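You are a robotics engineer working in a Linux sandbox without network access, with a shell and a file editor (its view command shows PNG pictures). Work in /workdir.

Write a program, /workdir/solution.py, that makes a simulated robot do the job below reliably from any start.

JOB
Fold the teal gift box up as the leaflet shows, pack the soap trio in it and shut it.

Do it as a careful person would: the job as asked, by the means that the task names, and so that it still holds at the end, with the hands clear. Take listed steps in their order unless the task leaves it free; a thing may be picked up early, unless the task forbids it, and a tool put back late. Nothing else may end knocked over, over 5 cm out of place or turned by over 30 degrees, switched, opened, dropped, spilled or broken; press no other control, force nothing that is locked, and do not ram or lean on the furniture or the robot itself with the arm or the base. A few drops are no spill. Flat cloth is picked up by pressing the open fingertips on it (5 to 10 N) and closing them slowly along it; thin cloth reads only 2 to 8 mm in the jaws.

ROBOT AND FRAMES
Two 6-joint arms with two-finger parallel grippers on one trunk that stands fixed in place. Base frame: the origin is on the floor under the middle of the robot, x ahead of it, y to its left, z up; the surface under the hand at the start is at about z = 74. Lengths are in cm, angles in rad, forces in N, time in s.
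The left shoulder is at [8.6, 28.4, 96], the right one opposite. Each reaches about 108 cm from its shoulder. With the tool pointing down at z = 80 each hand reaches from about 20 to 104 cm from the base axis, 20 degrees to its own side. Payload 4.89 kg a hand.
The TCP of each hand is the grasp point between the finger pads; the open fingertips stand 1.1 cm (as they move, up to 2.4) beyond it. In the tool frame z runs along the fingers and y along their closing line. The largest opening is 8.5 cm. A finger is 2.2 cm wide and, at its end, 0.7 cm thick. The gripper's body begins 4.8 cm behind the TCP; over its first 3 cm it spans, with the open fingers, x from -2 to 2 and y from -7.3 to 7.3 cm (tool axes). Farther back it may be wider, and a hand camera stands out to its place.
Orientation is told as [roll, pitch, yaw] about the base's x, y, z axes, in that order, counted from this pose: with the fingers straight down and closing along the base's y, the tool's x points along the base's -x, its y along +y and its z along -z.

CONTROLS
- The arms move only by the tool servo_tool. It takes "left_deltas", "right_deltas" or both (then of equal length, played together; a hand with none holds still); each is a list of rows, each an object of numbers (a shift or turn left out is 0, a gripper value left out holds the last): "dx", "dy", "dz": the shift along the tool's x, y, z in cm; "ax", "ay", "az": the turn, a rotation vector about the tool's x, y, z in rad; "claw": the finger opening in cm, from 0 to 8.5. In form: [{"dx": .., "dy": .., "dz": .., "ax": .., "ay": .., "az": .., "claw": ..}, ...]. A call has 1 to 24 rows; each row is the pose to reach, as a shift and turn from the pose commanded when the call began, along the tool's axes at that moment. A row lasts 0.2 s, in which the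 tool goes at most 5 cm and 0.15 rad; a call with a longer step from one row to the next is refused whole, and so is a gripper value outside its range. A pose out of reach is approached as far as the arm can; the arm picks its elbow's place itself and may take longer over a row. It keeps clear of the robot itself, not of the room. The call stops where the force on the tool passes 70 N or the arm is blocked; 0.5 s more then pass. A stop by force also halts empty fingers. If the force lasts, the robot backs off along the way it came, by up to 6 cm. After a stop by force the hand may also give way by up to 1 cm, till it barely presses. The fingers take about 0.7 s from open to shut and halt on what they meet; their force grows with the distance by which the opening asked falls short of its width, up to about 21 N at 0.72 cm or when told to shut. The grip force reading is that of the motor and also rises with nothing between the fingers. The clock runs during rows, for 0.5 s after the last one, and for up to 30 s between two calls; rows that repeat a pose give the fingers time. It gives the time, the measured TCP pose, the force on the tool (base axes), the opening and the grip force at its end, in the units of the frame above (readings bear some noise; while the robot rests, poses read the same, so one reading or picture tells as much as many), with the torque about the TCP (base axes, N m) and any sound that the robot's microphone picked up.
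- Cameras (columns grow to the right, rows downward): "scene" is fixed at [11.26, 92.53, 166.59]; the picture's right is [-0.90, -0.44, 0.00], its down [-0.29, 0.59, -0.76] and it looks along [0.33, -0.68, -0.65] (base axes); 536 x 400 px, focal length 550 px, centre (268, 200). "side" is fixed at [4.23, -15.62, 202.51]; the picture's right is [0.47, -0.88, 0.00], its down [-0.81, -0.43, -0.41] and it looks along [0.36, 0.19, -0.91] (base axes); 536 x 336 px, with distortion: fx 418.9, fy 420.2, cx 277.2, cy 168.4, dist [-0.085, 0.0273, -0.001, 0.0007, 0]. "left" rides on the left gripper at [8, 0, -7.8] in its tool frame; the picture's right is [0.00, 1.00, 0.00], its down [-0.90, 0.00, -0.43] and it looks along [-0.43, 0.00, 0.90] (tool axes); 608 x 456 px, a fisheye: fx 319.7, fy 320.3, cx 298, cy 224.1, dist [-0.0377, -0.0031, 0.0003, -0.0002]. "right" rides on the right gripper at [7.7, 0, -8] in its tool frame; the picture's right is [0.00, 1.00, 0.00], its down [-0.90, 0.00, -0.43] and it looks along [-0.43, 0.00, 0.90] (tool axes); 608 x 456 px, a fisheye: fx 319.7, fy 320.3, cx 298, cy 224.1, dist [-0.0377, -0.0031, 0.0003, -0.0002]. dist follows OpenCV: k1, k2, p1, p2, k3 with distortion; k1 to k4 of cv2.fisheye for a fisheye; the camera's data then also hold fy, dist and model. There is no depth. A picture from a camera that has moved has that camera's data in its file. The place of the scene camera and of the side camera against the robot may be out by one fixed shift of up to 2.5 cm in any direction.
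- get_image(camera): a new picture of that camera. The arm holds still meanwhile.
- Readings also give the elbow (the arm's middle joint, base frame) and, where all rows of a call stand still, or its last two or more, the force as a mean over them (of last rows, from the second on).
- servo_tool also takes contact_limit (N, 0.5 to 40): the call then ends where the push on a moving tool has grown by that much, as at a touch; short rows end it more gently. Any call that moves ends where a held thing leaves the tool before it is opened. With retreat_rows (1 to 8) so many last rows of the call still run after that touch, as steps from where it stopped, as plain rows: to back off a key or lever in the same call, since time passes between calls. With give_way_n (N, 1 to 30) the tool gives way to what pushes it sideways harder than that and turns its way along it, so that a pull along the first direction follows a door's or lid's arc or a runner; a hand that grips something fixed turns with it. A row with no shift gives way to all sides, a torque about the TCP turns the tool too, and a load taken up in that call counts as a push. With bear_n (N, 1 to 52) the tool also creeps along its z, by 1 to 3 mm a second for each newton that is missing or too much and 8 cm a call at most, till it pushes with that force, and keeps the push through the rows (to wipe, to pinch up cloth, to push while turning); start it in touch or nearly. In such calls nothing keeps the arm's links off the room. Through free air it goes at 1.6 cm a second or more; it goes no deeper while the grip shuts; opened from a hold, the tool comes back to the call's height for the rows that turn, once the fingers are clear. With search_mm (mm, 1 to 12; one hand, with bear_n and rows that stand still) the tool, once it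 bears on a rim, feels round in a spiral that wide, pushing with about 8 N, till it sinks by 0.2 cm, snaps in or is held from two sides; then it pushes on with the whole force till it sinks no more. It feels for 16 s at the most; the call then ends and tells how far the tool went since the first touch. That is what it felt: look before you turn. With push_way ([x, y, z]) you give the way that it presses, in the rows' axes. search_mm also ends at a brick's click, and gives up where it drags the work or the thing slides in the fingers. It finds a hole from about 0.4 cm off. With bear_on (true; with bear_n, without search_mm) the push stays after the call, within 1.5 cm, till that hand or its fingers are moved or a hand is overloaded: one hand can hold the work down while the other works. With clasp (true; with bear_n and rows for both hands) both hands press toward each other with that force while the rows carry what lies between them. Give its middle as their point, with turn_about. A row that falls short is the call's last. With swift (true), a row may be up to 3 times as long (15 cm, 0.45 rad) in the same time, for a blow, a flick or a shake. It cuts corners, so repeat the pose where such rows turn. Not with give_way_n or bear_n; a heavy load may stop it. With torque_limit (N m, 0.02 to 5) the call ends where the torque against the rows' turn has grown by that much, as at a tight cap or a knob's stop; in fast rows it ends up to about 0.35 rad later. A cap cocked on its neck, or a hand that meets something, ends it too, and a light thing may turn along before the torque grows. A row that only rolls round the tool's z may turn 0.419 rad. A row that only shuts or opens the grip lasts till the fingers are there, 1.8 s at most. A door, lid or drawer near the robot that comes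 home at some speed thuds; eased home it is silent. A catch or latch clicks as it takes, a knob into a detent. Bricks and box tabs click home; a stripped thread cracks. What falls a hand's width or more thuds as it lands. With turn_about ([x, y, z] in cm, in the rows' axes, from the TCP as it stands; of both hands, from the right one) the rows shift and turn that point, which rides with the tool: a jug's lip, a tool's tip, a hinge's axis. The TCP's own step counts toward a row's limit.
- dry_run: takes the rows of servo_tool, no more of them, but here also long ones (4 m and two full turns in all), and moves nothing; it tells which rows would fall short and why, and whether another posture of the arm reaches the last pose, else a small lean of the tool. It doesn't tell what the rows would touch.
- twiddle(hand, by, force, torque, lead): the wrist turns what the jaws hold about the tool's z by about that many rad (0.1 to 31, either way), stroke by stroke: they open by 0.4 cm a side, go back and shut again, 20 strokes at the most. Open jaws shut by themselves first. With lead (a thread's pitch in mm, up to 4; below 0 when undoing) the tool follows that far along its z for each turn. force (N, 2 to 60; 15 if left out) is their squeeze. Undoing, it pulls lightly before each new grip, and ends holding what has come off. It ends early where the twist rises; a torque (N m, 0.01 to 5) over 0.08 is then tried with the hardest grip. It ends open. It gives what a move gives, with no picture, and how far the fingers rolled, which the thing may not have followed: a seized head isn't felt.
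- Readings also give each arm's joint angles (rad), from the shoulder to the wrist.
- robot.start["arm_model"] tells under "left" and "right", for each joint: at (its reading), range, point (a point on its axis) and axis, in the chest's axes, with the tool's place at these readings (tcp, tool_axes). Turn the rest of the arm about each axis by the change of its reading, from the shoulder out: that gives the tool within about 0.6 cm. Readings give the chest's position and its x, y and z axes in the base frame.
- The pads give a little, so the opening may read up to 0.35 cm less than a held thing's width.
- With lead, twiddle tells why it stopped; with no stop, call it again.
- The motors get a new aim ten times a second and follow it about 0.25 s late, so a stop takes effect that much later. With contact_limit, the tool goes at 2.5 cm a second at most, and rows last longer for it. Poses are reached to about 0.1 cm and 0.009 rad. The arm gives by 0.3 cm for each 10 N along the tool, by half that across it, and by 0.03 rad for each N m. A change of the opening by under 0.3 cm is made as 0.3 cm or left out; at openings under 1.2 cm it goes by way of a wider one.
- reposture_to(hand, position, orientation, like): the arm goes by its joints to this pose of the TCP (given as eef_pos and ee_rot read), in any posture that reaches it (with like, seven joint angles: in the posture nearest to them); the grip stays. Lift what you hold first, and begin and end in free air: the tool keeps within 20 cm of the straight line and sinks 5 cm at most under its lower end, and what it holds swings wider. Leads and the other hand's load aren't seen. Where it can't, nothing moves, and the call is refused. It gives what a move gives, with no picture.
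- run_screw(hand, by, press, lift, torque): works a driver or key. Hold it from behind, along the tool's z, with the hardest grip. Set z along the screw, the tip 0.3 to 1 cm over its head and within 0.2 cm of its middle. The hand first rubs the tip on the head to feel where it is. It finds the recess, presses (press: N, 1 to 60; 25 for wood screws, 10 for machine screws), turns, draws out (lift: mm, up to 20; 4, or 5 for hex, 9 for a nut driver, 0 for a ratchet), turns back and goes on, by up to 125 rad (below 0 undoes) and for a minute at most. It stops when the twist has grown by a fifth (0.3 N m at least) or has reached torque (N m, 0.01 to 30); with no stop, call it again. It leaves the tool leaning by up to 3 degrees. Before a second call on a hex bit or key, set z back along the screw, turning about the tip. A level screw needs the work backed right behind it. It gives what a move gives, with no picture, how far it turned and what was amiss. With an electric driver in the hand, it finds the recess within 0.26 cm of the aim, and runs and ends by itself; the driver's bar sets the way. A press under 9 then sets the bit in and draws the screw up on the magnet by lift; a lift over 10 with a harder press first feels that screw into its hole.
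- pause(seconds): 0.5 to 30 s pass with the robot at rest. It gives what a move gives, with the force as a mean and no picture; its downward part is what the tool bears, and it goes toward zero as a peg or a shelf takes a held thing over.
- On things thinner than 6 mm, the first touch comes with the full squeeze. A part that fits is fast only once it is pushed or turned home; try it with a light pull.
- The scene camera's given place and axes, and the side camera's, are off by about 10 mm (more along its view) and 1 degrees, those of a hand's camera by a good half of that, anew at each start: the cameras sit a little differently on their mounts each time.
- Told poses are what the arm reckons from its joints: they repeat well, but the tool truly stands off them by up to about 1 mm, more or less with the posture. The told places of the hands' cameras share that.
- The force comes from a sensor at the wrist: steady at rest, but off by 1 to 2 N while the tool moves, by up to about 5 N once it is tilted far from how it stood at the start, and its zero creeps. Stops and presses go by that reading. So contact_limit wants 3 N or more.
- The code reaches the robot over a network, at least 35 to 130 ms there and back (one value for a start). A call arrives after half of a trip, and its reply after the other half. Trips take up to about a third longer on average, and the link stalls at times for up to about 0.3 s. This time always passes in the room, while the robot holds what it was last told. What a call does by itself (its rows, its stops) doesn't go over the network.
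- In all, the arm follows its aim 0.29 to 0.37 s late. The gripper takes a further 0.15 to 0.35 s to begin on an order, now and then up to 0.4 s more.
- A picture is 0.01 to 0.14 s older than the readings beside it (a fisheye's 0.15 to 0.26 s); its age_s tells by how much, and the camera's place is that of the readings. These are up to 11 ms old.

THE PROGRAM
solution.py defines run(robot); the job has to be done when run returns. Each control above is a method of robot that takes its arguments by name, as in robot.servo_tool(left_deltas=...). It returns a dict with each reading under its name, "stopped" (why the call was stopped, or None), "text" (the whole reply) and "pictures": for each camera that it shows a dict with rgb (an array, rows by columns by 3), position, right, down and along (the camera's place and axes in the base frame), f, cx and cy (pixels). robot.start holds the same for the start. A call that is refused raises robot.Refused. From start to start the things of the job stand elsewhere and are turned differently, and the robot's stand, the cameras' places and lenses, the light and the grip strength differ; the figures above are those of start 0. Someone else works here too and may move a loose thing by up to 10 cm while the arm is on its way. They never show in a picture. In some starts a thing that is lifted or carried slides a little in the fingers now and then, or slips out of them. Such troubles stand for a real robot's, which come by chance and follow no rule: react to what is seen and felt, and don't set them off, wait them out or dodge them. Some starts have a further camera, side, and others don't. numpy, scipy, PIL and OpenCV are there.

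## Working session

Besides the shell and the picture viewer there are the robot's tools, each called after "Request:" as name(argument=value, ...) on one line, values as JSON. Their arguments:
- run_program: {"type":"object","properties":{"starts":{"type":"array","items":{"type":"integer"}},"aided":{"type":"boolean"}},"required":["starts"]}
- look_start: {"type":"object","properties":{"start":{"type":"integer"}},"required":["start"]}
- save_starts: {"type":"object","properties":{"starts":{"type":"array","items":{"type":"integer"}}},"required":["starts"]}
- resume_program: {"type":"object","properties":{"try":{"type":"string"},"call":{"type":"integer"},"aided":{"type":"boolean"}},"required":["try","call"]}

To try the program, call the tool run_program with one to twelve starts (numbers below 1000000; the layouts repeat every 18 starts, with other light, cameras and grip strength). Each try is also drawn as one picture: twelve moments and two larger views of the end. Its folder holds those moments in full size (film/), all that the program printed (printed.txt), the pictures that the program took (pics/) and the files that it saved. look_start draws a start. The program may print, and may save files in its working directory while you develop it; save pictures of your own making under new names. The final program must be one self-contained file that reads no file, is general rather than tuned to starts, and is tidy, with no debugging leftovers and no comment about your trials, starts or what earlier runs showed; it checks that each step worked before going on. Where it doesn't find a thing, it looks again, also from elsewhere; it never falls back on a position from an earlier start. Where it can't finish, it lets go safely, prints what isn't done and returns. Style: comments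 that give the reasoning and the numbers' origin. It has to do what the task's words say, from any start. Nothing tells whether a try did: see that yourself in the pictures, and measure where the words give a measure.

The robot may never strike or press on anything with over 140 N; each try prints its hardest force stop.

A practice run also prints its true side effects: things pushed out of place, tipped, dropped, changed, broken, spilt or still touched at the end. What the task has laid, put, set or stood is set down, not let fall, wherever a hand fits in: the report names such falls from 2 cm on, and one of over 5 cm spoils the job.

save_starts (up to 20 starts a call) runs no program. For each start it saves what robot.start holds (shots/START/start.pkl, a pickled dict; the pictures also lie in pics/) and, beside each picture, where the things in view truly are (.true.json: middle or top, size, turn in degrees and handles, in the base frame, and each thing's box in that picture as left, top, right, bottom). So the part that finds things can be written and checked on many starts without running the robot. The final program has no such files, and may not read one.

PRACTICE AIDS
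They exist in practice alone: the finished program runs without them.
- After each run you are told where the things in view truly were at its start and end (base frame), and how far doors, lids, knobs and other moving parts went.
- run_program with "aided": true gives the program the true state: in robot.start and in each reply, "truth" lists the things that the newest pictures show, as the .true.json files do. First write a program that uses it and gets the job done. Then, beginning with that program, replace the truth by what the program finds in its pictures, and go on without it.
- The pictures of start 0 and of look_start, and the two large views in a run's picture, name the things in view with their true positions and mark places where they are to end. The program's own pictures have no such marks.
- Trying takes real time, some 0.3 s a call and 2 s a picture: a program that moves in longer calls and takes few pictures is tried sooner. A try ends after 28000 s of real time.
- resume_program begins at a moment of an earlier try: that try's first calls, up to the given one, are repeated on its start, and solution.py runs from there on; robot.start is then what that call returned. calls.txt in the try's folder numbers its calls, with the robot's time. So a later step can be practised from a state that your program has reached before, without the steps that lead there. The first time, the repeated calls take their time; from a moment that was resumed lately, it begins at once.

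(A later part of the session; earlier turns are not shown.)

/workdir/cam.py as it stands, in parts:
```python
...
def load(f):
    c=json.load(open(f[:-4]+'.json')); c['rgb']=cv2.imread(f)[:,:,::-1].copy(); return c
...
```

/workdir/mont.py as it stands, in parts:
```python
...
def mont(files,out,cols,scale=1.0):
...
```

```bash
cd /workdir && ls && cat lib.py && cat e1.py && cat mk.sh ll.sh
```

```text
__pycache__
cam.py
e1.py
lib.py
ll.sh
mk.sh
mont.py
pics
runs
shots
solution.py
start0
v
import math
import numpy as np
from scipy.spatial.transform import Rotation as Ro
np.set_printoptions(suppress=True)
def log(*a):
    with open('log.txt','a') as f: print(*a,file=f)
R0=np.diag([-1.,1,-1])
HANDS=('left','right')
def rot(rpy): return Ro.from_euler('xyz',rpy).as_matrix()@R0
def A(*a): return np.array(a,float)
def unit(v): v=np.array(v,float); return v/np.linalg.norm(v)
def rv(axis,deg): return Ro.from_rotvec(unit(axis)*math.radians(deg)).as_matrix()
def frame(z,y):
    z=unit(z); y=np.array(y,float); y=unit(y-z*(y@z)); return np.column_stack([np.cross(y,z),y,z])
def framex(z,x):
    z=unit(z); x=np.array(x,float); x=unit(x-z*(x@z)); return np.column_stack([x,np.cross(z,x),z])
SHORT={'front wall':'F','back wall':'B','left front ear':'LFe','right front ear':'RFe','left back ear':'LBe','right back ear':'RBe',
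 'left outer wall':'Lo','left wall top':'Lt','left inner wall':'Li','right outer wall':'Ro','right wall top':'Rt','right inner wall':'Ri',
 'lid':'lid','left lid wing':'Lw','right lid wing':'Rw','tuck flap':'tuck'}
class Rig:
    def __init__(s,robot):
        s.robot=robot; s.r=robot.start; s.n=0
        s.p={h:A(*s.r[h+'_eef_pos']) for h in HANDS}
        s.R={h:rot(s.r[h+'_ee_rot']) for h in HANDS}
        s.claw={h:float(min(8.5,s.r[h+'_width'])) for h in HANDS}
        s.O=A(0,0,0); s.M=np.eye(3); s.T={}
        if 'truth' in s.r: s.take_truth(s.r)
    def take_truth(s,r):
        tr=r['truth']; tr=tr['things'] if isinstance(tr,dict) else tr
        s.new={t['name'].replace('teal gift box ',''):t for t in tr}
        s.T.update(s.new)
    def true_frame(s):
        b=s.T['teal gift box']; c=A(*b['centre']); a=math.radians(b['yaw'])
        loc={'front wall':(0,-5.65),'back wall':(0,5.65),'left outer wall':(-9.32,0),'right outer wall':(9.32,0),'teal gift box':(0,0)}
        P=[];Q=[]
        for k,v in loc.items():
            if k in s.new: P.append(v); Q.append(s.new[k].get('pivot',s.new[k]['centre'])[:2])
        if 'back wall' in s.new and abs(s.new['back wall']['now'])<1 and 'tuck flap' in s.new and abs(s.new.get('lid',{'now':9})['now'])<1:
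            P.append((0,21.92)); Q.append(s.new['tuck flap']['pivot'][:2])
        P=np.array(P);Q=np.array(Q)
        if len(P)>=3:
            p=P-P.mean(0);q=Q-Q.mean(0)
            a=math.atan2((p[:,0]*q[:,1]-p[:,1]*q[:,0]).sum(),(p*q).sum())
        s.M=rv((0,0,1),math.degrees(a))
        o=Q.mean(0)-s.M[:2,:2]@P.mean(0) if len(P) else c[:2]
        s.O=A(o[0],o[1],74.0)
    def look(s,tag='',cams=('side',)):
        N={}
        for c in cams:
            r=s.robot.get_image(camera=c); s.n+=1
            if 'truth' in r: s.take_truth(r); N.update(s.new)
        s.new=N
        b=N.get('teal gift box')
        log(f'[{s.n}] LOOK {tag}:',(b['centre'],b['yaw'],b['tilt']) if b else None,' '.join(f"{v}={N[k]['now']:.0f}" for k,v in SHORT.items() if k in N))
        return r
    def meas(s,h): return s.M.T@(A(*s.r[h+'_eef_pos'])-s.O), s.M.T@rot(s.r[h+'_ee_rot'])
    def cmd(s,h): return s.M.T@(s.p[h]-s.O), s.M.T@s.R[h]
    def force(s,h): return s.M.T@A(*s.r[h+'_contact_force'])
    def show(s,tag='',hands=HANDS):
        o=f'[{s.n}] {tag}'
        for h in hands:
            p,R=s.meas(h); c,Rc=s.cmd(h)
            o+=f" | {h[0]} p={p.round(2)} e={(p-c).round(2)} er={np.linalg.norm(Ro.from_matrix(R@Rc.T).as_rotvec()):.3f} F={s.force(h).round(1)} w={s.r[h+'_width']}"
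        extra=[l for l in s.r['text'].split('\n') if not l.startswith(('clock','left','right','chest'))]
        log(o,(s.r['stopped'] or '')[:60],[e[:200] for e in extra if not e.startswith('stopped')] or '')
    def sync(s,h):
        s.p[h]=A(*s.r[h+'_eef_pos']); s.R[h]=rot(s.r[h+'_ee_rot'])
    def play(s,tracks,**kw):
        n=max(len(t) for t in tracks.values())
        for i in range(0,n,24):
            args={};last={}
            for h,t in tracks.items():
                rows=[]
                for k in range(i,min(n,i+24)):
                    p,R,c=t[min(k,len(t)-1)]
                    p=s.O+s.M@p; R=s.M@R
                    d=s.R[h].T@(p-s.p[h]); w=Ro.from_matrix(s.R[h].T@R).as_rotvec()
                    row=dict(zip(('dx','dy','dz','ax','ay','az'),map(float,np.r_[d,w])))
                    if c is not None: row['claw']=float(c); s.claw[h]=c
                    rows.append(row)
                args[h+'_deltas']=rows; last[h]=(p,R)
            s.r=s.robot.servo_tool(**args,**kw); s.n+=1
            for h in tracks: s.p[h],s.R[h]=last[h]
            if s.r['stopped'] or 'bear_n' in kw:
                for h in tracks: s.sync(h)
            if s.r['stopped']: return False
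        return True
    def path(s,h,ways,step=3.0,turn=0.12):
        p0,Ra=s.cmd(h); out=[]
        for w in ways:
            p=A(*w[0]); R=w[1] if len(w)>1 and w[1] is not None else Ra; c=w[2] if len(w)>2 else None
            dv=Ro.from_matrix(R@Ra.T).as_rotvec()
            n=max(1,math.ceil(max(np.linalg.norm(p-p0)/step,np.linalg.norm(dv)/turn)-1e-6))
            for k in range(1,n+1): out.append((p0+(p-p0)*k/n,Ro.from_rotvec(dv*k/n).as_matrix()@Ra,c))
            p0,Ra=p,R
        return out
    def go(s,h,*ways,step=3.0,turn=0.12,**kw):
        return s.play({h:s.path(h,ways,step,turn)},**kw)
    def go2(s,L,Rr,step=3.0,turn=0.12,**kw):
        return s.play({'left':s.path('left',L,step,turn),'right':s.path('right',Rr,step,turn)},**kw)
    def wait(s,t=0.5):
        s.r=s.robot.pause(seconds=t); s.n+=1
def tipz(w): return 2.36-5.657+math.sqrt(5.7**2-(w/2-0.7)**2)
def at(pt,R,loc): return A(*pt)-R@A(*loc)
U,V,Z=np.eye(3)
D=frame((0,0,-1),(-1,0,0))

def tip_pts(w=0):
    t=tipz(w); P=[]
    for sg in (-1,1):
        for x in (-1.1,1.1):
            P+=[(x,sg*w/2,t),(x,sg*(w/2+.4),t-.03),(x,sg*(w/2+1.2),t-.76)]
    return np.array(P)
def low(R,w=0):
    P=tip_pts(w)@R.T; z=P[:,2]; m=z<z.min()+0.02
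    return P[m].mean(0)
def hold(g,h,uv,R,n=10,z=0.28,w=0):
    p=A(uv[0],uv[1],z)-low(R,w)
    g.go(h,(p+0.15*Z,R,w),step=1.5)
    g.go(h,(p+0.15*Z,R),(p+0.15*Z,R),bear_n=n,bear_on=True,push_way=[float(x) for x in R.T@-Z])
def hook(inw,t):
    t=math.radians(t); return frame(-Z*math.cos(t)+inw*math.sin(t),-inw*math.cos(t)-Z*math.sin(t))
def angles(g,thr=.4): return ' '.join(f"{v}={g.new[k]['now']:.0f}" for k,v in SHORT.items() if k in g.new and abs(g.new[k]['now'])>thr)
def scoop(g,h,edge,inw,N,L,angs,flip=1,dbg=None):
    R=framex(-Z,-inw*flip); e=(-1.1*flip,0,2.36); E=A(edge[0],edge[1],0)
    g.go(h,(at(E-inw*.7+4*Z,R,e),R,0),(at(E-inw*.7+.5*Z,R,e),R,0))
    g.go(h,(at(E-inw*.7-.5*Z,R,e),R),step=.1,contact_limit=3)
    p=g.cmd(h)[0]; log('scoop z',p[2].round(2))
    p=p+inw*.7
    g.go(h,(p,R),(p,R),(p,R),(p,R),bear_n=N,push_way=[float(x) for x in R.T@inw],bear_on=True)
    a0=0
    for a in angs:
        t0,t1=math.radians(a0),math.radians(a); tm=(t0+t1)/2
        d=L*(inw*(math.cos(t0)-math.cos(t1))+Z*(math.sin(t1)-math.sin(t0)))
        way=inw*math.cos(tm)-Z*math.sin(tm)
        g.go(h,(g.cmd(h)[0]+d,R),step=.2,bear_n=N,push_way=[float(x) for x in R.T@way],bear_on=True)
        F=-g.force(h); q=g.meas(h)[0]-p
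        if dbg: g.take_truth(g.robot.get_image(camera=dbg))
        way=inw*math.cos(t1)-Z*math.sin(t1); up=inw*math.sin(t1)+Z*math.cos(t1)
        log('  a %d adv %.2f dz %.2f C %.1f T %.1f'%(a,q@inw,q[2],F@way,F@up),angles(g) if dbg else '')
        a0=a
        if F@way<2: break
    g.go(h,(g.cmd(h)[0]-inw*2+Z*1.5,R))
def run(robot):
    g=Rig(robot); g.look(cams=('side','left','right')); g.true_frame()
    g.go('left',((0,0,12),D,8.5),((0,0,3),D)); hold(g,'left',(0,0),D,10,w=8.5)
    p,R=g.cmd('left'); Q=rv(Z,-90)@g.M.T
    tgt=g.M.T@(A(42,12,0)-g.O); tgt[2]=p[2]
    g.go('left',(tgt,Q@R),step=.8,turn=.05,bear_n=10); g.show('drag',['left'])
    g.go('left',(tgt+8*Z,Q@R)); g.look('dragged',('side','left')); g.true_frame()
    H=frame(unit((0,-.5,-.87)),-U)
    g.go('left',((0,4,6),H)); hold(g,'left',(0,4),H,45,w=8.5)
    g.go('right',((3,-12,12),D,0))
    scoop(g,'right',(3,-10.93),V,18,5.3,(8,16,24,32,40,50),dbg='left')
    g.look('released',('side','left'))
    g.go('right',((24,-12,12),framex(-Z,U),0))
    scoop(g,'right',(20.35,0),-U,11,5.6,(10,20,30,40,50,60),dbg='side')
    g.look('released',('side','left'))
#!/bin/bash
cd /workdir; cat lib.py "$@" > solution.py; python3 -m py_compile solution.py
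#!/bin/bash
cd /workdir; d=$(ls -d runs/* | sort | tail -${2:-1} | head -1); echo $d; cat $d/log.txt | cut -c1-${1:-240}; tail -5 $d/printed.txt
```

```bash
cd /workdir && cat cam.py mont.py && ls v | head -100 && ls runs && ls shots/0 shots/0/pics
```

```text
import numpy as np, cv2, json
def load(f):
    c=json.load(open(f[:-4]+'.json')); c['rgb']=cv2.imread(f)[:,:,::-1].copy(); return c
def project(c,P):
    d=np.asarray(P,float)-np.array(c['position'])
    x=d@np.array(c['right']);y=d@np.array(c['down']);z=d@np.array(c['along'])
    if c.get('model')=='fisheye':
        r=np.hypot(x,y); t=np.arctan2(r,z); k=c['dist']; t2=t*t
        td=t*(1+t2*(k[0]+t2*(k[1]+t2*(k[2]+t2*k[3])))); s=td/np.maximum(r,1e-9); a,b=x*s,y*s
    else:
        a,b=x/z,y/z
        if 'dist' in c:
            k1,k2,p1,p2,k3=c['dist']; r2=a*a+b*b; s=1+r2*(k1+r2*(k2+r2*k3))
            a,b=a*s+2*p1*a*b+p2*(r2+2*a*a),b*s+p1*(r2+2*b*b)+2*p2*a*b
    return np.stack([c['cx']+c['f']*a,c['cy']+c.get('fy',c['f'])*b],-1)
def ortho(c,O,U,V,ur,vr,ppc=20,grid=0):
    us=np.arange(ur[0],ur[1],1/ppc); vs=np.arange(vr[1],vr[0],-1/ppc)
    P=np.array(O)+us[None,:,None]*np.array(U)+vs[:,None,None]*np.array(V)
    q=project(c,P).astype(np.float32)
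    im=cv2.remap(c['rgb'],q[...,0],q[...,1],cv2.INTER_CUBIC)[:,:,::-1].copy()
    if grid:
        ov=im.copy()
        for u in range(int(np.ceil(ur[0])),int(ur[1])+1,grid):
            x=int(round((u-ur[0])*ppc)); cv2.line(ov,(x,0),(x,im.shape[0]),(0,255,255) if u%5==0 else (255,255,255),1)
            if u%5==0: cv2.putText(im,str(u),(x+2,12),0,.45,(0,0,255),2)
        for v in range(int(np.ceil(vr[0])),int(vr[1])+1,grid):
            y=int(round((vr[1]-v)*ppc)); cv2.line(ov,(0,y),(im.shape[1],y),(0,255,255) if v%5==0 else (255,255,255),1)
            if v%5==0: cv2.putText(im,str(v),(2,y-2),0,.45,(0,0,255),2)
        im=cv2.addWeighted(im,.75,ov,.25,0)
    return im
import cv2, numpy as np, sys
def mont(files,out,cols,scale=1.0):
    ims=[cv2.imread(f) if isinstance(f,str) else f for f in files]
    ims=[cv2.resize(i,None,fx=scale,fy=scale,interpolation=cv2.INTER_AREA if scale<1 else cv2.INTER_CUBIC) for i in ims]
    h=max(i.shape[0] for i in ims); w=max(i.shape[1] for i in ims)
    rows=(len(ims)+cols-1)//cols
    M=np.zeros((rows*h,cols*w,3),np.uint8)
    for k,i in enumerate(ims):
        r,c=divmod(k,cols); M[r*h:r*h+i.shape[0],c*w:c*w+i.shape[1]]=i
    cv2.imwrite(out,M)
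if __name__=='__main__':
    mont(sys.argv[4:],sys.argv[1],int(sys.argv[2]),float(sys.argv[3]))
a.png
b.png
002_start0
003_start0
004_start4
005_start4
006_start4
007_start4
008_start4
009_start4
010_start4
011_start4
012_start16
013_start4
014_start16
015_start8
016_start16
017_start16
shots/0:
pics
start.pkl

shots/0/pics:
000_left.json
000_left.png
000_left.true.json
000_right.json
000_right.png
000_right.true.json
000_scene.json
000_scene.png
000_scene.true.json
000_side.json
000_side.png
000_side.true.json
```

View /workdir/start0/pics/000_scene.png

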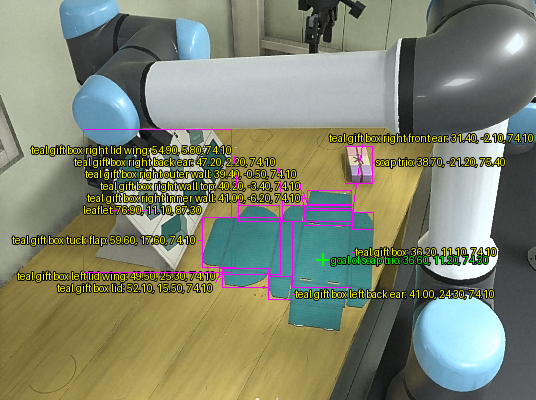

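```bash
cd /workdir && python3 -c "
from mont import *
mont(['shots/0/pics/000_%s.png'%c for c in ('scene','side','left','right')],'v/a.png',2,1.3)
" && cat shots/0/pics/000_side.true.json | head -c 3500; cat runs/017_start16/log.txt
```

```text
{"time_s": 0.0, "things": [{"name": "teal gift box", "centre": [36.2, 11.1, 74.1], "size": [18.6, 11.3, 0.3], "yaw": -74.0, "tilt": 0, "foot_top_z": [74.0, 74.3], "box": [218, 190, 282, 236]}, {"name": "soap trio", "centre": [38.7, -21.2, 75.4], "size": [12.6, 5.4, 2.8], "yaw": 115.0, "tilt": 0, "foot_top_z": [74.0, 76.8], "box": [325, 242, 367, 262]}, {"name": "teal gift box inside", "top": [36.6, 11.2, 74.3], "size": [14.2, 8.6], "yaw": -74.0}, {"name": "teal gift box right inner wall", "centre": [41.0, -6.2, 74.1], "handles": [[41.5, -7.9, 74.1]], "moves": "turns", "axis": [-0.96, -0.27, 0.0], "pivot": [40.3, -3.7, 74.1], "now": 0.0, "shut_open": [90.0, 0.0], "box": [294, 207, 316, 242]}, {"name": "teal gift box left lid wing", "centre": [49.5, 25.3, 74.1], "handles": [[50.2, 27.2, 74.1]], "moves": "turns", "axis": [0.96, 0.27, 0.0], "pivot": [49.7, 23.3, 74.1], "now": 0.0, "shut_open": [90.0, 0.0], "box": [225, 149, 242, 175]}, {"name": "teal gift box right wall top", "centre": [40.2, -3.4, 74.1], "moves": "turns", "axis": [-0.96, -0.27, 0.0], "pivot": [40.1, -3.0, 74.1], "now": 0.0, "shut_open": [90.0, 0.0], "box": [292, 207, 301, 239]}, {"name": "teal gift box tuck flap", "centre": [59.6, 17.6, 74.1], "handles": [[61.0, 18.0, 74.1]], "moves": "turns", "axis": [0.27, -0.96, 0.0], "pivot": [57.3, 16.9, 74.1], "now": -0.0, "shut_open": [90.0, 0.0], "box": [244, 137, 290, 157]}, {"name": "teal gift box right outer wall", "centre": [39.4, -0.5, 74.1], "moves": "turns", "axis": [-0.96, -0.27, 0.0], "pivot": [38.7, 2.1, 74.1], "now":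 -0.0, "shut_open": [90.0, 0.0], "box": [275, 202, 299, 240]}, {"name": "teal gift box right back ear", "centre": [47.2, 2.2, 74.1], "handles": [[47.3, 0.2, 74.1]], "moves": "turns", "axis": [-0.96, -0.27, 0.0], "pivot": [46.7, 4.7, 74.1], "now": 0.0, "shut_open": [90.0, 0.0], "box": [282, 187, 300, 205]}, {"name": "leaflet", "centre": [76.9, 11.1, 87.3], "size": [42.0, 19.3, 26.5], "yaw": -79.0, "tilt": 0, "foot_top_z": [74.0, 100.5], "box": [242, 39, 386, 155]}, {"name": "teal gift box left back ear", "centre": [41.0, 24.3, 74.1], "handles": [[40.1, 26.1, 74.1]], "moves": "turns", "axis": [0.96, 0.27, 0.0], "pivot": [41.9, 22.0, 74.1], "now": 0.0, "shut_open": [90.0, 0.0], "box": [213, 175, 231, 190]}, {"name": "teal gift box lid", "centre": [52.1, 15.5, 74.1], "moves": "turns", "axis": [0.27, -0.96, 0.0], "pivot": [46.8, 14.0, 74.1], "now": -0.0, "shut_open": [90.0, 0.0], "box": [234, 148, 290, 187]}, {"name": "teal gift box right lid wing", "centre": [54.9, 5.8, 74.1], "handles": [[56.5, 4.5, 74.1]], "moves": "turns", "axis": [-0.96, -0.27, 0.0], "pivot": [54.1, 7.5, 74.1], "now": 0.0, "shut_open": [90.0, 0.0], "box": [283, 159, 301, 187]}, {"name": "teal gift box right front ear", "centre": [31.4, -2.1, 74.1], "handles": [[32.3, -3.9, 74.1]], "moves": "turns", "axis": [-0.96, -0.27, 0.0], "pivot": [30.6, 0.2, 74.1], "now": -0.0, "shut_open": [90.0, 0.0], "box": [270, 237, 290, 253]}]}[3] LOOK : ([44.3, 18.9, 74.1], -124.0, 0) F=0 B=-0 LFe=-0 LBe=0 RBe=0 Lo=-0 Lt=0 Li=0 lid=-0 Lw=0 Rw=0 tuck=-0
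[7] drag | l p=[6.85 2.   1.3 ] e=[0. 0. 0.] er=0.000 F=[-3.8 -0.4  9.4] w=8.6  
[10] LOOK dragged: ([41.5, 13.5, 74.2], -111.0, 0) F=0 B=-0 LFe=0 RFe=0 LBe=0 RBe=0 Lo=0 Lt=-0 Ro=0 Rt=-0 Ri=-0 lid=-0 Rw=0
scoop z 1.86
  a 8 adv 20.95 dz 6.41 C 0.1 T 0.8 
[21] LOOK released: ([41.5, 13.5, 74.1], -111.0, 0) F=0 B=0 LFe=0 RFe=0 LBe=0 RBe=0 Lo=0 Lt=-0 Ro=0 Rt=-0 Ri=-0 lid=-0 Rw=0
scoop z 2.4
  a 10 adv -0.01 dz 0.87 C 12.1 T 2.0 Ro=2 Rt=3 Ri=3
  a 20 adv 0.25 dz 1.87 C 11.8 T 2.4 Rt=10 Ri=10
  a 30 adv 0.64 dz 2.79 C 11.3 T 3.5 Rt=15 Ri=16
  a 40 adv 1.27 dz 3.66 C 10.8 T 2.6 Rt=14 Ri=28
  a 50 adv 2.08 dz 4.40 C 8.6 T 2.1 Rt=12 Ri=44
  a 60 adv 3.03 dz 4.88 C 8.1 T 1.6 Rt=9 Ri=59
[34] LOOK released: ([41.6, 13.5, 74.1], -111.0, 0) F=0 B=0 LFe=0 RFe=0 LBe=0 RBe=0 Lo=0 Lt=-0 Ro=0 Rt=-0 Ri=26 lid=-0 Rw=0
```

View /workdir/v/a.png

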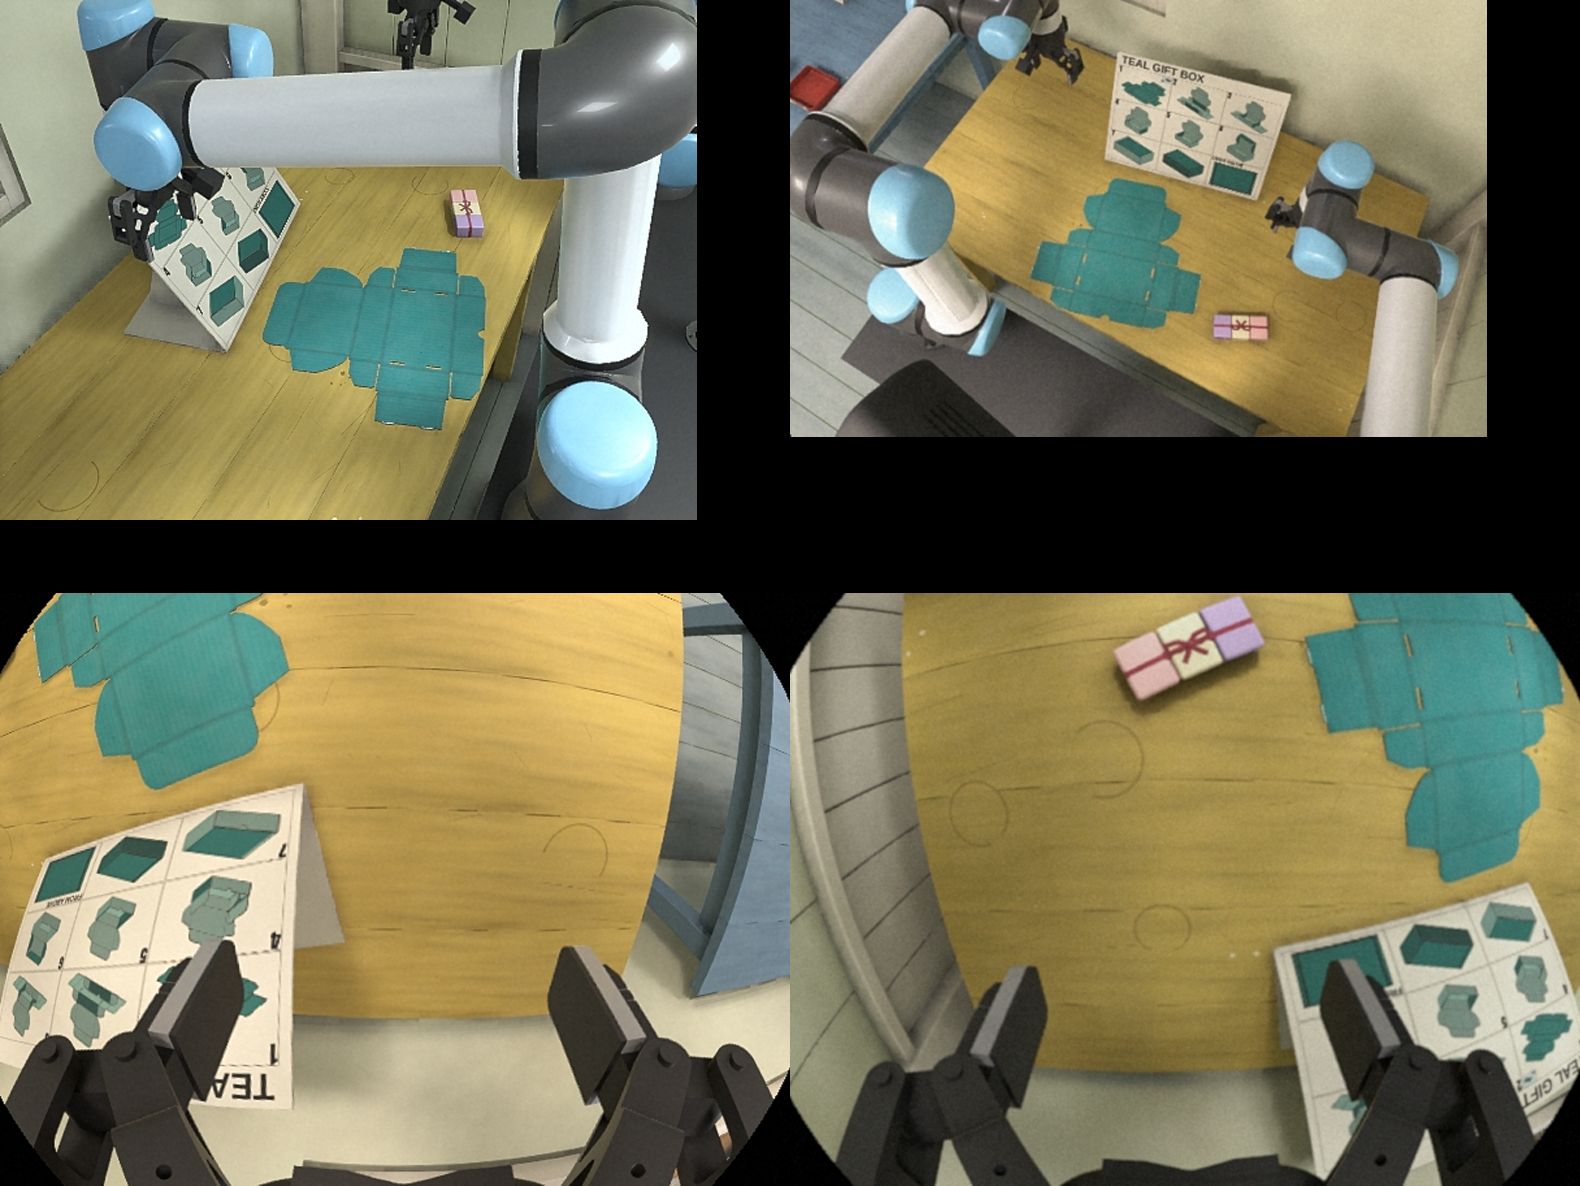

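```bash
cd /workdir && python3 -c "
import json,glob,pickle
for s in range(18):
    T={}
    for f in glob.glob(f'shots/{s}/pics/*.true.json'):
        for t in json.load(open(f))['things']: T[t['name']]=t
    d=pickle.load(open(f'shots/{s}/start.pkl','rb'))
    g=lambda n:(T[n]['centre'][:2],T[n]['yaw']) if n in T else None
    print(s,g('teal gift box'),g('soap trio'),g('leaflet'),[k for k in T if not k.startswith('teal') and k not in('soap trio','leaflet')],list(d['pictures']),d['left_eef_pos'],d['right_eef_pos'])
"; cat runs/017_start16/calls.txt | cut -c1-200 | sed -n 8,22p; ls runs/017_start16 runs/017_start16/film runs/017_start16/pics
```

```text
0 ([36.2, 11.1], -74.0) ([38.7, -21.2], 115.0) ([76.9, 11.1], -79.0) [] ['scene', 'right', 'left', 'side'] [61.71, 38.88, 107.75] [51.31, -22.47, 105.85]
1 ([39.3, 22.1], -88.0) ([49.3, -8.7], -147.0) ([81.5, 4.7], -91.0) [] ['scene', 'right', 'left', 'side'] [54.6, 52.55, 102.59] [56.0, -0.64, 104.98]
2 ([31.6, 16.9], -99.0) ([42.2, -14.7], 129.0) ([78.1, 14.4], -90.0) [] ['scene', 'right', 'left', 'side'] [53.53, 36.29, 105.38] [64.08, -11.19, 98.41]
3 ([34.5, 9.0], -108.0) ([44.5, -20.2], -88.0) ([74.5, 20.4], -86.0) [] ['scene', 'right', 'left', 'side'] [70.81, 32.29, 98.33] [69.61, -21.24, 101.27]
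4 ([37.4, 13.7], -102.0) ([40.7, -26.1], 121.0) ([86.0, 3.6], -92.0) [] ['scene', 'right', 'left', 'side'] [61.4, 27.53, 104.48] [54.78, -11.84, 106.88]
5 ([33.2, 17.2], -87.0) ([31.6, -17.4], -171.0) ([76.7, 8.9], -91.0) [] ['scene', 'right', 'left', 'side'] [60.44, 37.96, 107.39] [55.85, -4.5, 103.31]
6 ([77.3, 11.4], -69.0) ([81.0, -21.4], -41.0) None [] ['scene', 'right', 'left', 'side'] [67.49, 38.63, 103.9] [53.81, -15.45, 107.72]
7 ([42.8, 21.1], -15.0) ([34.3, -10.8], -141.0) ([74.7, 9.3], -87.0) [] ['scene', 'right', 'left', 'side'] [47.99, 41.83, 107.81] [55.86, -4.71, 101.72]
8 ([67.3, 10.7], -133.0) ([62.0, -16.8], -141.0) None [] ['scene', 'right', 'left', 'side'] [56.08, 34.72, 105.11] [61.83, -23.54, 102.55]
9 ([36.3, 21.9], -64.0) ([41.3, -13.3], -110.0) ([75.9, 16.0], -97.0) [] ['scene', 'right', 'left', 'side'] [59.18, 48.53, 97.5] [55.91, -3.8, 107.88]
10 ([37.4, 15.5], -50.0) ([28.7, -15.0], -106.0) ([76.7, 13.0], -92.0) [] ['scene', 'right', 'left', 'side'] [49.85, 33.54, 105.62] [55.81, -4.91, 106.21]
11 ([31.5, 12.4], -97.0) ([41.8, -17.0], 92.0) ([72.3, 18.8], -79.0) [] ['scene', 'right', 'left', 'side'] [50.12, 34.6, 107.04] [61.5, -11.09, 105.77]
12 ([39.0, 10.3], -74.0) ([53.6, -15.5], -149.0) ([85.1, 19.0], -83.0) [] ['scene', 'right', 'left', 'side'] [57.5, 34.07, 105.24] [57.35, -23.91, 104.46]
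13 ([38.1, 16.4], -96.0) ([63.5, -7.1], -12.0) None [] ['scene', 'right', 'left', 'side'] [48.52, 42.29, 100.22] [55.62, -6.52, 107.04]
14 ([42.5, 16.5], -122.0) ([54.9, -9.7], -3.0) ([79.9, 13.9], -90.0) [] ['scene', 'right', 'left', 'side'] [46.92, 38.62, 105.41] [55.74, -5.53, 105.83]
15 ([49.0, 21.1], -41.0) ([56.2, -27.8], -109.0) ([86.7, 16.2], -91.0) [] ['scene', 'right', 'left', 'side'] [64.1, 41.26, 98.06] [54.36, -13.48, 105.79]
16 ([44.3, 18.9], -124.0) ([56.5, -22.8], -163.0) ([81.4, 3.4], -89.0) [] ['scene', 'right', 'left', 'side'] [62.86, 32.63, 101.83] [58.13, -14.87, 99.04]
17 ([37.8, 12.1], -124.0) ([46.7, -15.9], -94.0) None [] ['scene', 'right', 'left', 'side'] [63.63, 36.2, 104.32] [53.13, -17.98, 98.28]
8 10.0 s servo_tool
9 10.1 s get_image
10 10.1 s get_image
11 12.0 s servo_tool
12 13.3 s servo_tool
13 14.5 s servo_tool
14 17.9 s servo_tool
15 19.4 s servo_tool
16 22.2 s servo_tool
17 23.7 s servo_tool
18 25.2 s servo_tool
19 25.3 s get_image
20 26.2 s servo_tool
21 26.2 s get_image
22 26.3 s get_image
runs/017_start16:
calls.txt
film
film.png
log.txt
pics
printed.txt
solution.py

runs/017_start16/film:
00_0s.png
01_6s.png
02_12s.png
03_12s.png
04_18s.png
05_24s.png
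06_30s.png
07_36s.png
08_41s.png
09_41s.png
10_46s.png
11_47s.png

runs/017_start16/pics:
000_left.json
000_left.png
000_right.json
000_right.png
000_scene.json
000_scene.png
000_side.json
000_side.png
001_side.json
001_side.png
002_left.json
002_left.png
003_right.json
003_right.png
010_side.json
010_side.png
011_left.json
011_left.png
023_left.json
023_left.png
025_side.json
025_side.png
026_left.json
026_left.png
034_side.json
034_side.png
036_side.json
036_side.png
039_side.json
039_side.png
041_side.json
041_side.png
043_side.json
043_side.png
046_side.json
046_side.png
048_side.json
048_side.png
049_left.json
049_left.png
```

```bash
cd /workdir && python3 -c "
from mont import *
d='runs/017_start16/film/'
mont([d+f for f in ('03_12s.png','04_18s.png','05_24s.png','06_30s.png')],'v/a.png',2,1.0)
"; cat runs/017_start16/printed.txt | head -20
```

```text
(no output)
```

View /workdir/v/a.png

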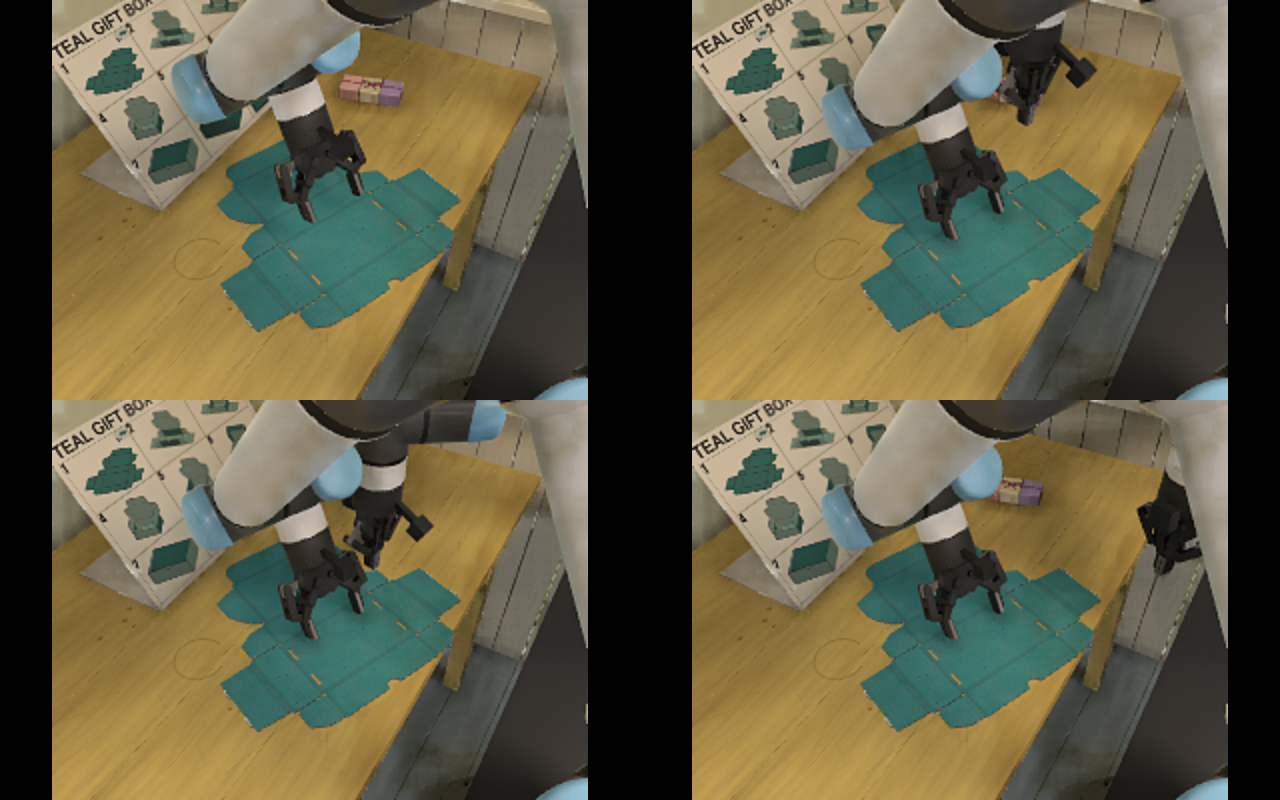

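```bash
cd /workdir && python3 -c "
import pickle,json
d=pickle.load(open('shots/0/start.pkl','rb'))
print(d.keys())
for h in ('left','right'):
    m=d['arm_model'][h]
    print(h,type(m))
    if isinstance(m,dict):
        for k,v in m.items():
            if isinstance(v,list) and isinstance(v[0],dict):
                for j in v: print('  ',j)
            else: print(k,v)
for s in (1,6,7,8):
    d=pickle.load(open(f'shots/{s}/start.pkl','rb')); print(s,d['chest position'],d['left_joint angles'],d['right_joint angles'],[ (h,d['arm_model'][h]['joints'][0]['point']) for h in ('left','right')])
"
```

```text
dict_keys(['stopped', 'text', 'clock', 'left_eef_pos', 'left_ee_rot', 'left_contact_force', 'left_moment', 'left_width', 'left_grip_force', 'left_joint angles', 'left_elbow', 'right_eef_pos', 'right_ee_rot', 'right_contact_force', 'right_moment', 'right_width', 'right_grip_force', 'right_joint angles', 'right_elbow', 'chest position', 'chest axes', 'pictures', 'arm_model'])
left <class 'dict'>
at [-0.18692, 0.12863, 0.0, 1.60099, 1.72962, 1.57062, -0.18727]
range [[-2.96706, 2.96706], [-1.65806, 1.95477], [0.0, 0.0], [0.03491, 2.86234], [-1.15192, 4.76475], [-2.96706, 2.96706], [-3.05433, 3.05433]]
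point [[6.0, 42.0, 0.0], [8.56, 28.44, 0.0], [8.56, 28.44, 0.0], [11.49, 42.33, 42.15], [49.52, 49.52, 35.95], [51.88, 37.04, 35.95], [61.71, 38.9, 25.95]]
axis [[0.0, 0.0, -1.0], [-0.1858, 0.9826, 0.0], [0.0, 0.0, 0.0], [-0.1858, 0.9826, 0.0], [0.1858, -0.9826, 0.0], [0.9826, 0.1858, 0.0], [0.0, 0.0001, 1.0]]
slides [False, False, False, False, False, False, False]
tcp [61.71, 38.89, 11.74]
tool_axes [[-1.0, 0.0004, 0.0], [0.0004, 1.0, -0.0001], [0.0, -0.0001, -1.0]]
right <class 'dict'>
at [0.13195, -0.0178, 0.0, 1.80537, 1.78722, 1.56975, 0.1323]
range [[-2.96706, 2.96706], [-1.65806, 1.95477], [0.0, 0.0], [0.03491, 2.86234], [-1.15192, 4.76475], [-2.96706, 2.96706], [-3.05433, 3.05433]]
point [[6.0, -42.0, 0.0], [4.18, -28.32, 0.0], [4.18, -28.32, 0.0], [5.16, -41.41, 42.49], [43.11, -36.37, 34.06], [41.43, -23.78, 34.06], [51.34, -22.45, 24.06]]
axis [[0.0, 0.0, 1.0], [-0.1316, 0.9913, 0.0], [0.0, 0.0, 0.0], [-0.1316, 0.9913, 0.0], [0.1316, -0.9913, 0.0], [-0.9913, -0.1316, 0.0004], [-0.0005, 0.001, -1.0]]
slides [False, False, False, False, False, False, False]
tcp [51.33, -22.44, 9.85]
tool_axes [[-1.0, 0.0003, 0.0005], [0.0003, 1.0, 0.001], [-0.0005, 0.001, -1.0]]Traceback (most recent call last):
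  File "<string>", line 14, in <module>
    d=pickle.load(open(f'shots/{s}/start.pkl','rb')); print(s,d['chest position'],d['left_joint angles'],d['right_joint angles'],[ (h,d['arm_model'][h]['joints'][0]['point']) for h in ('left','right')])
                                                                                                                                      ~~~~~~~~~~~~~~~~~^^^^^^^^^^
KeyError: 'joints'
```

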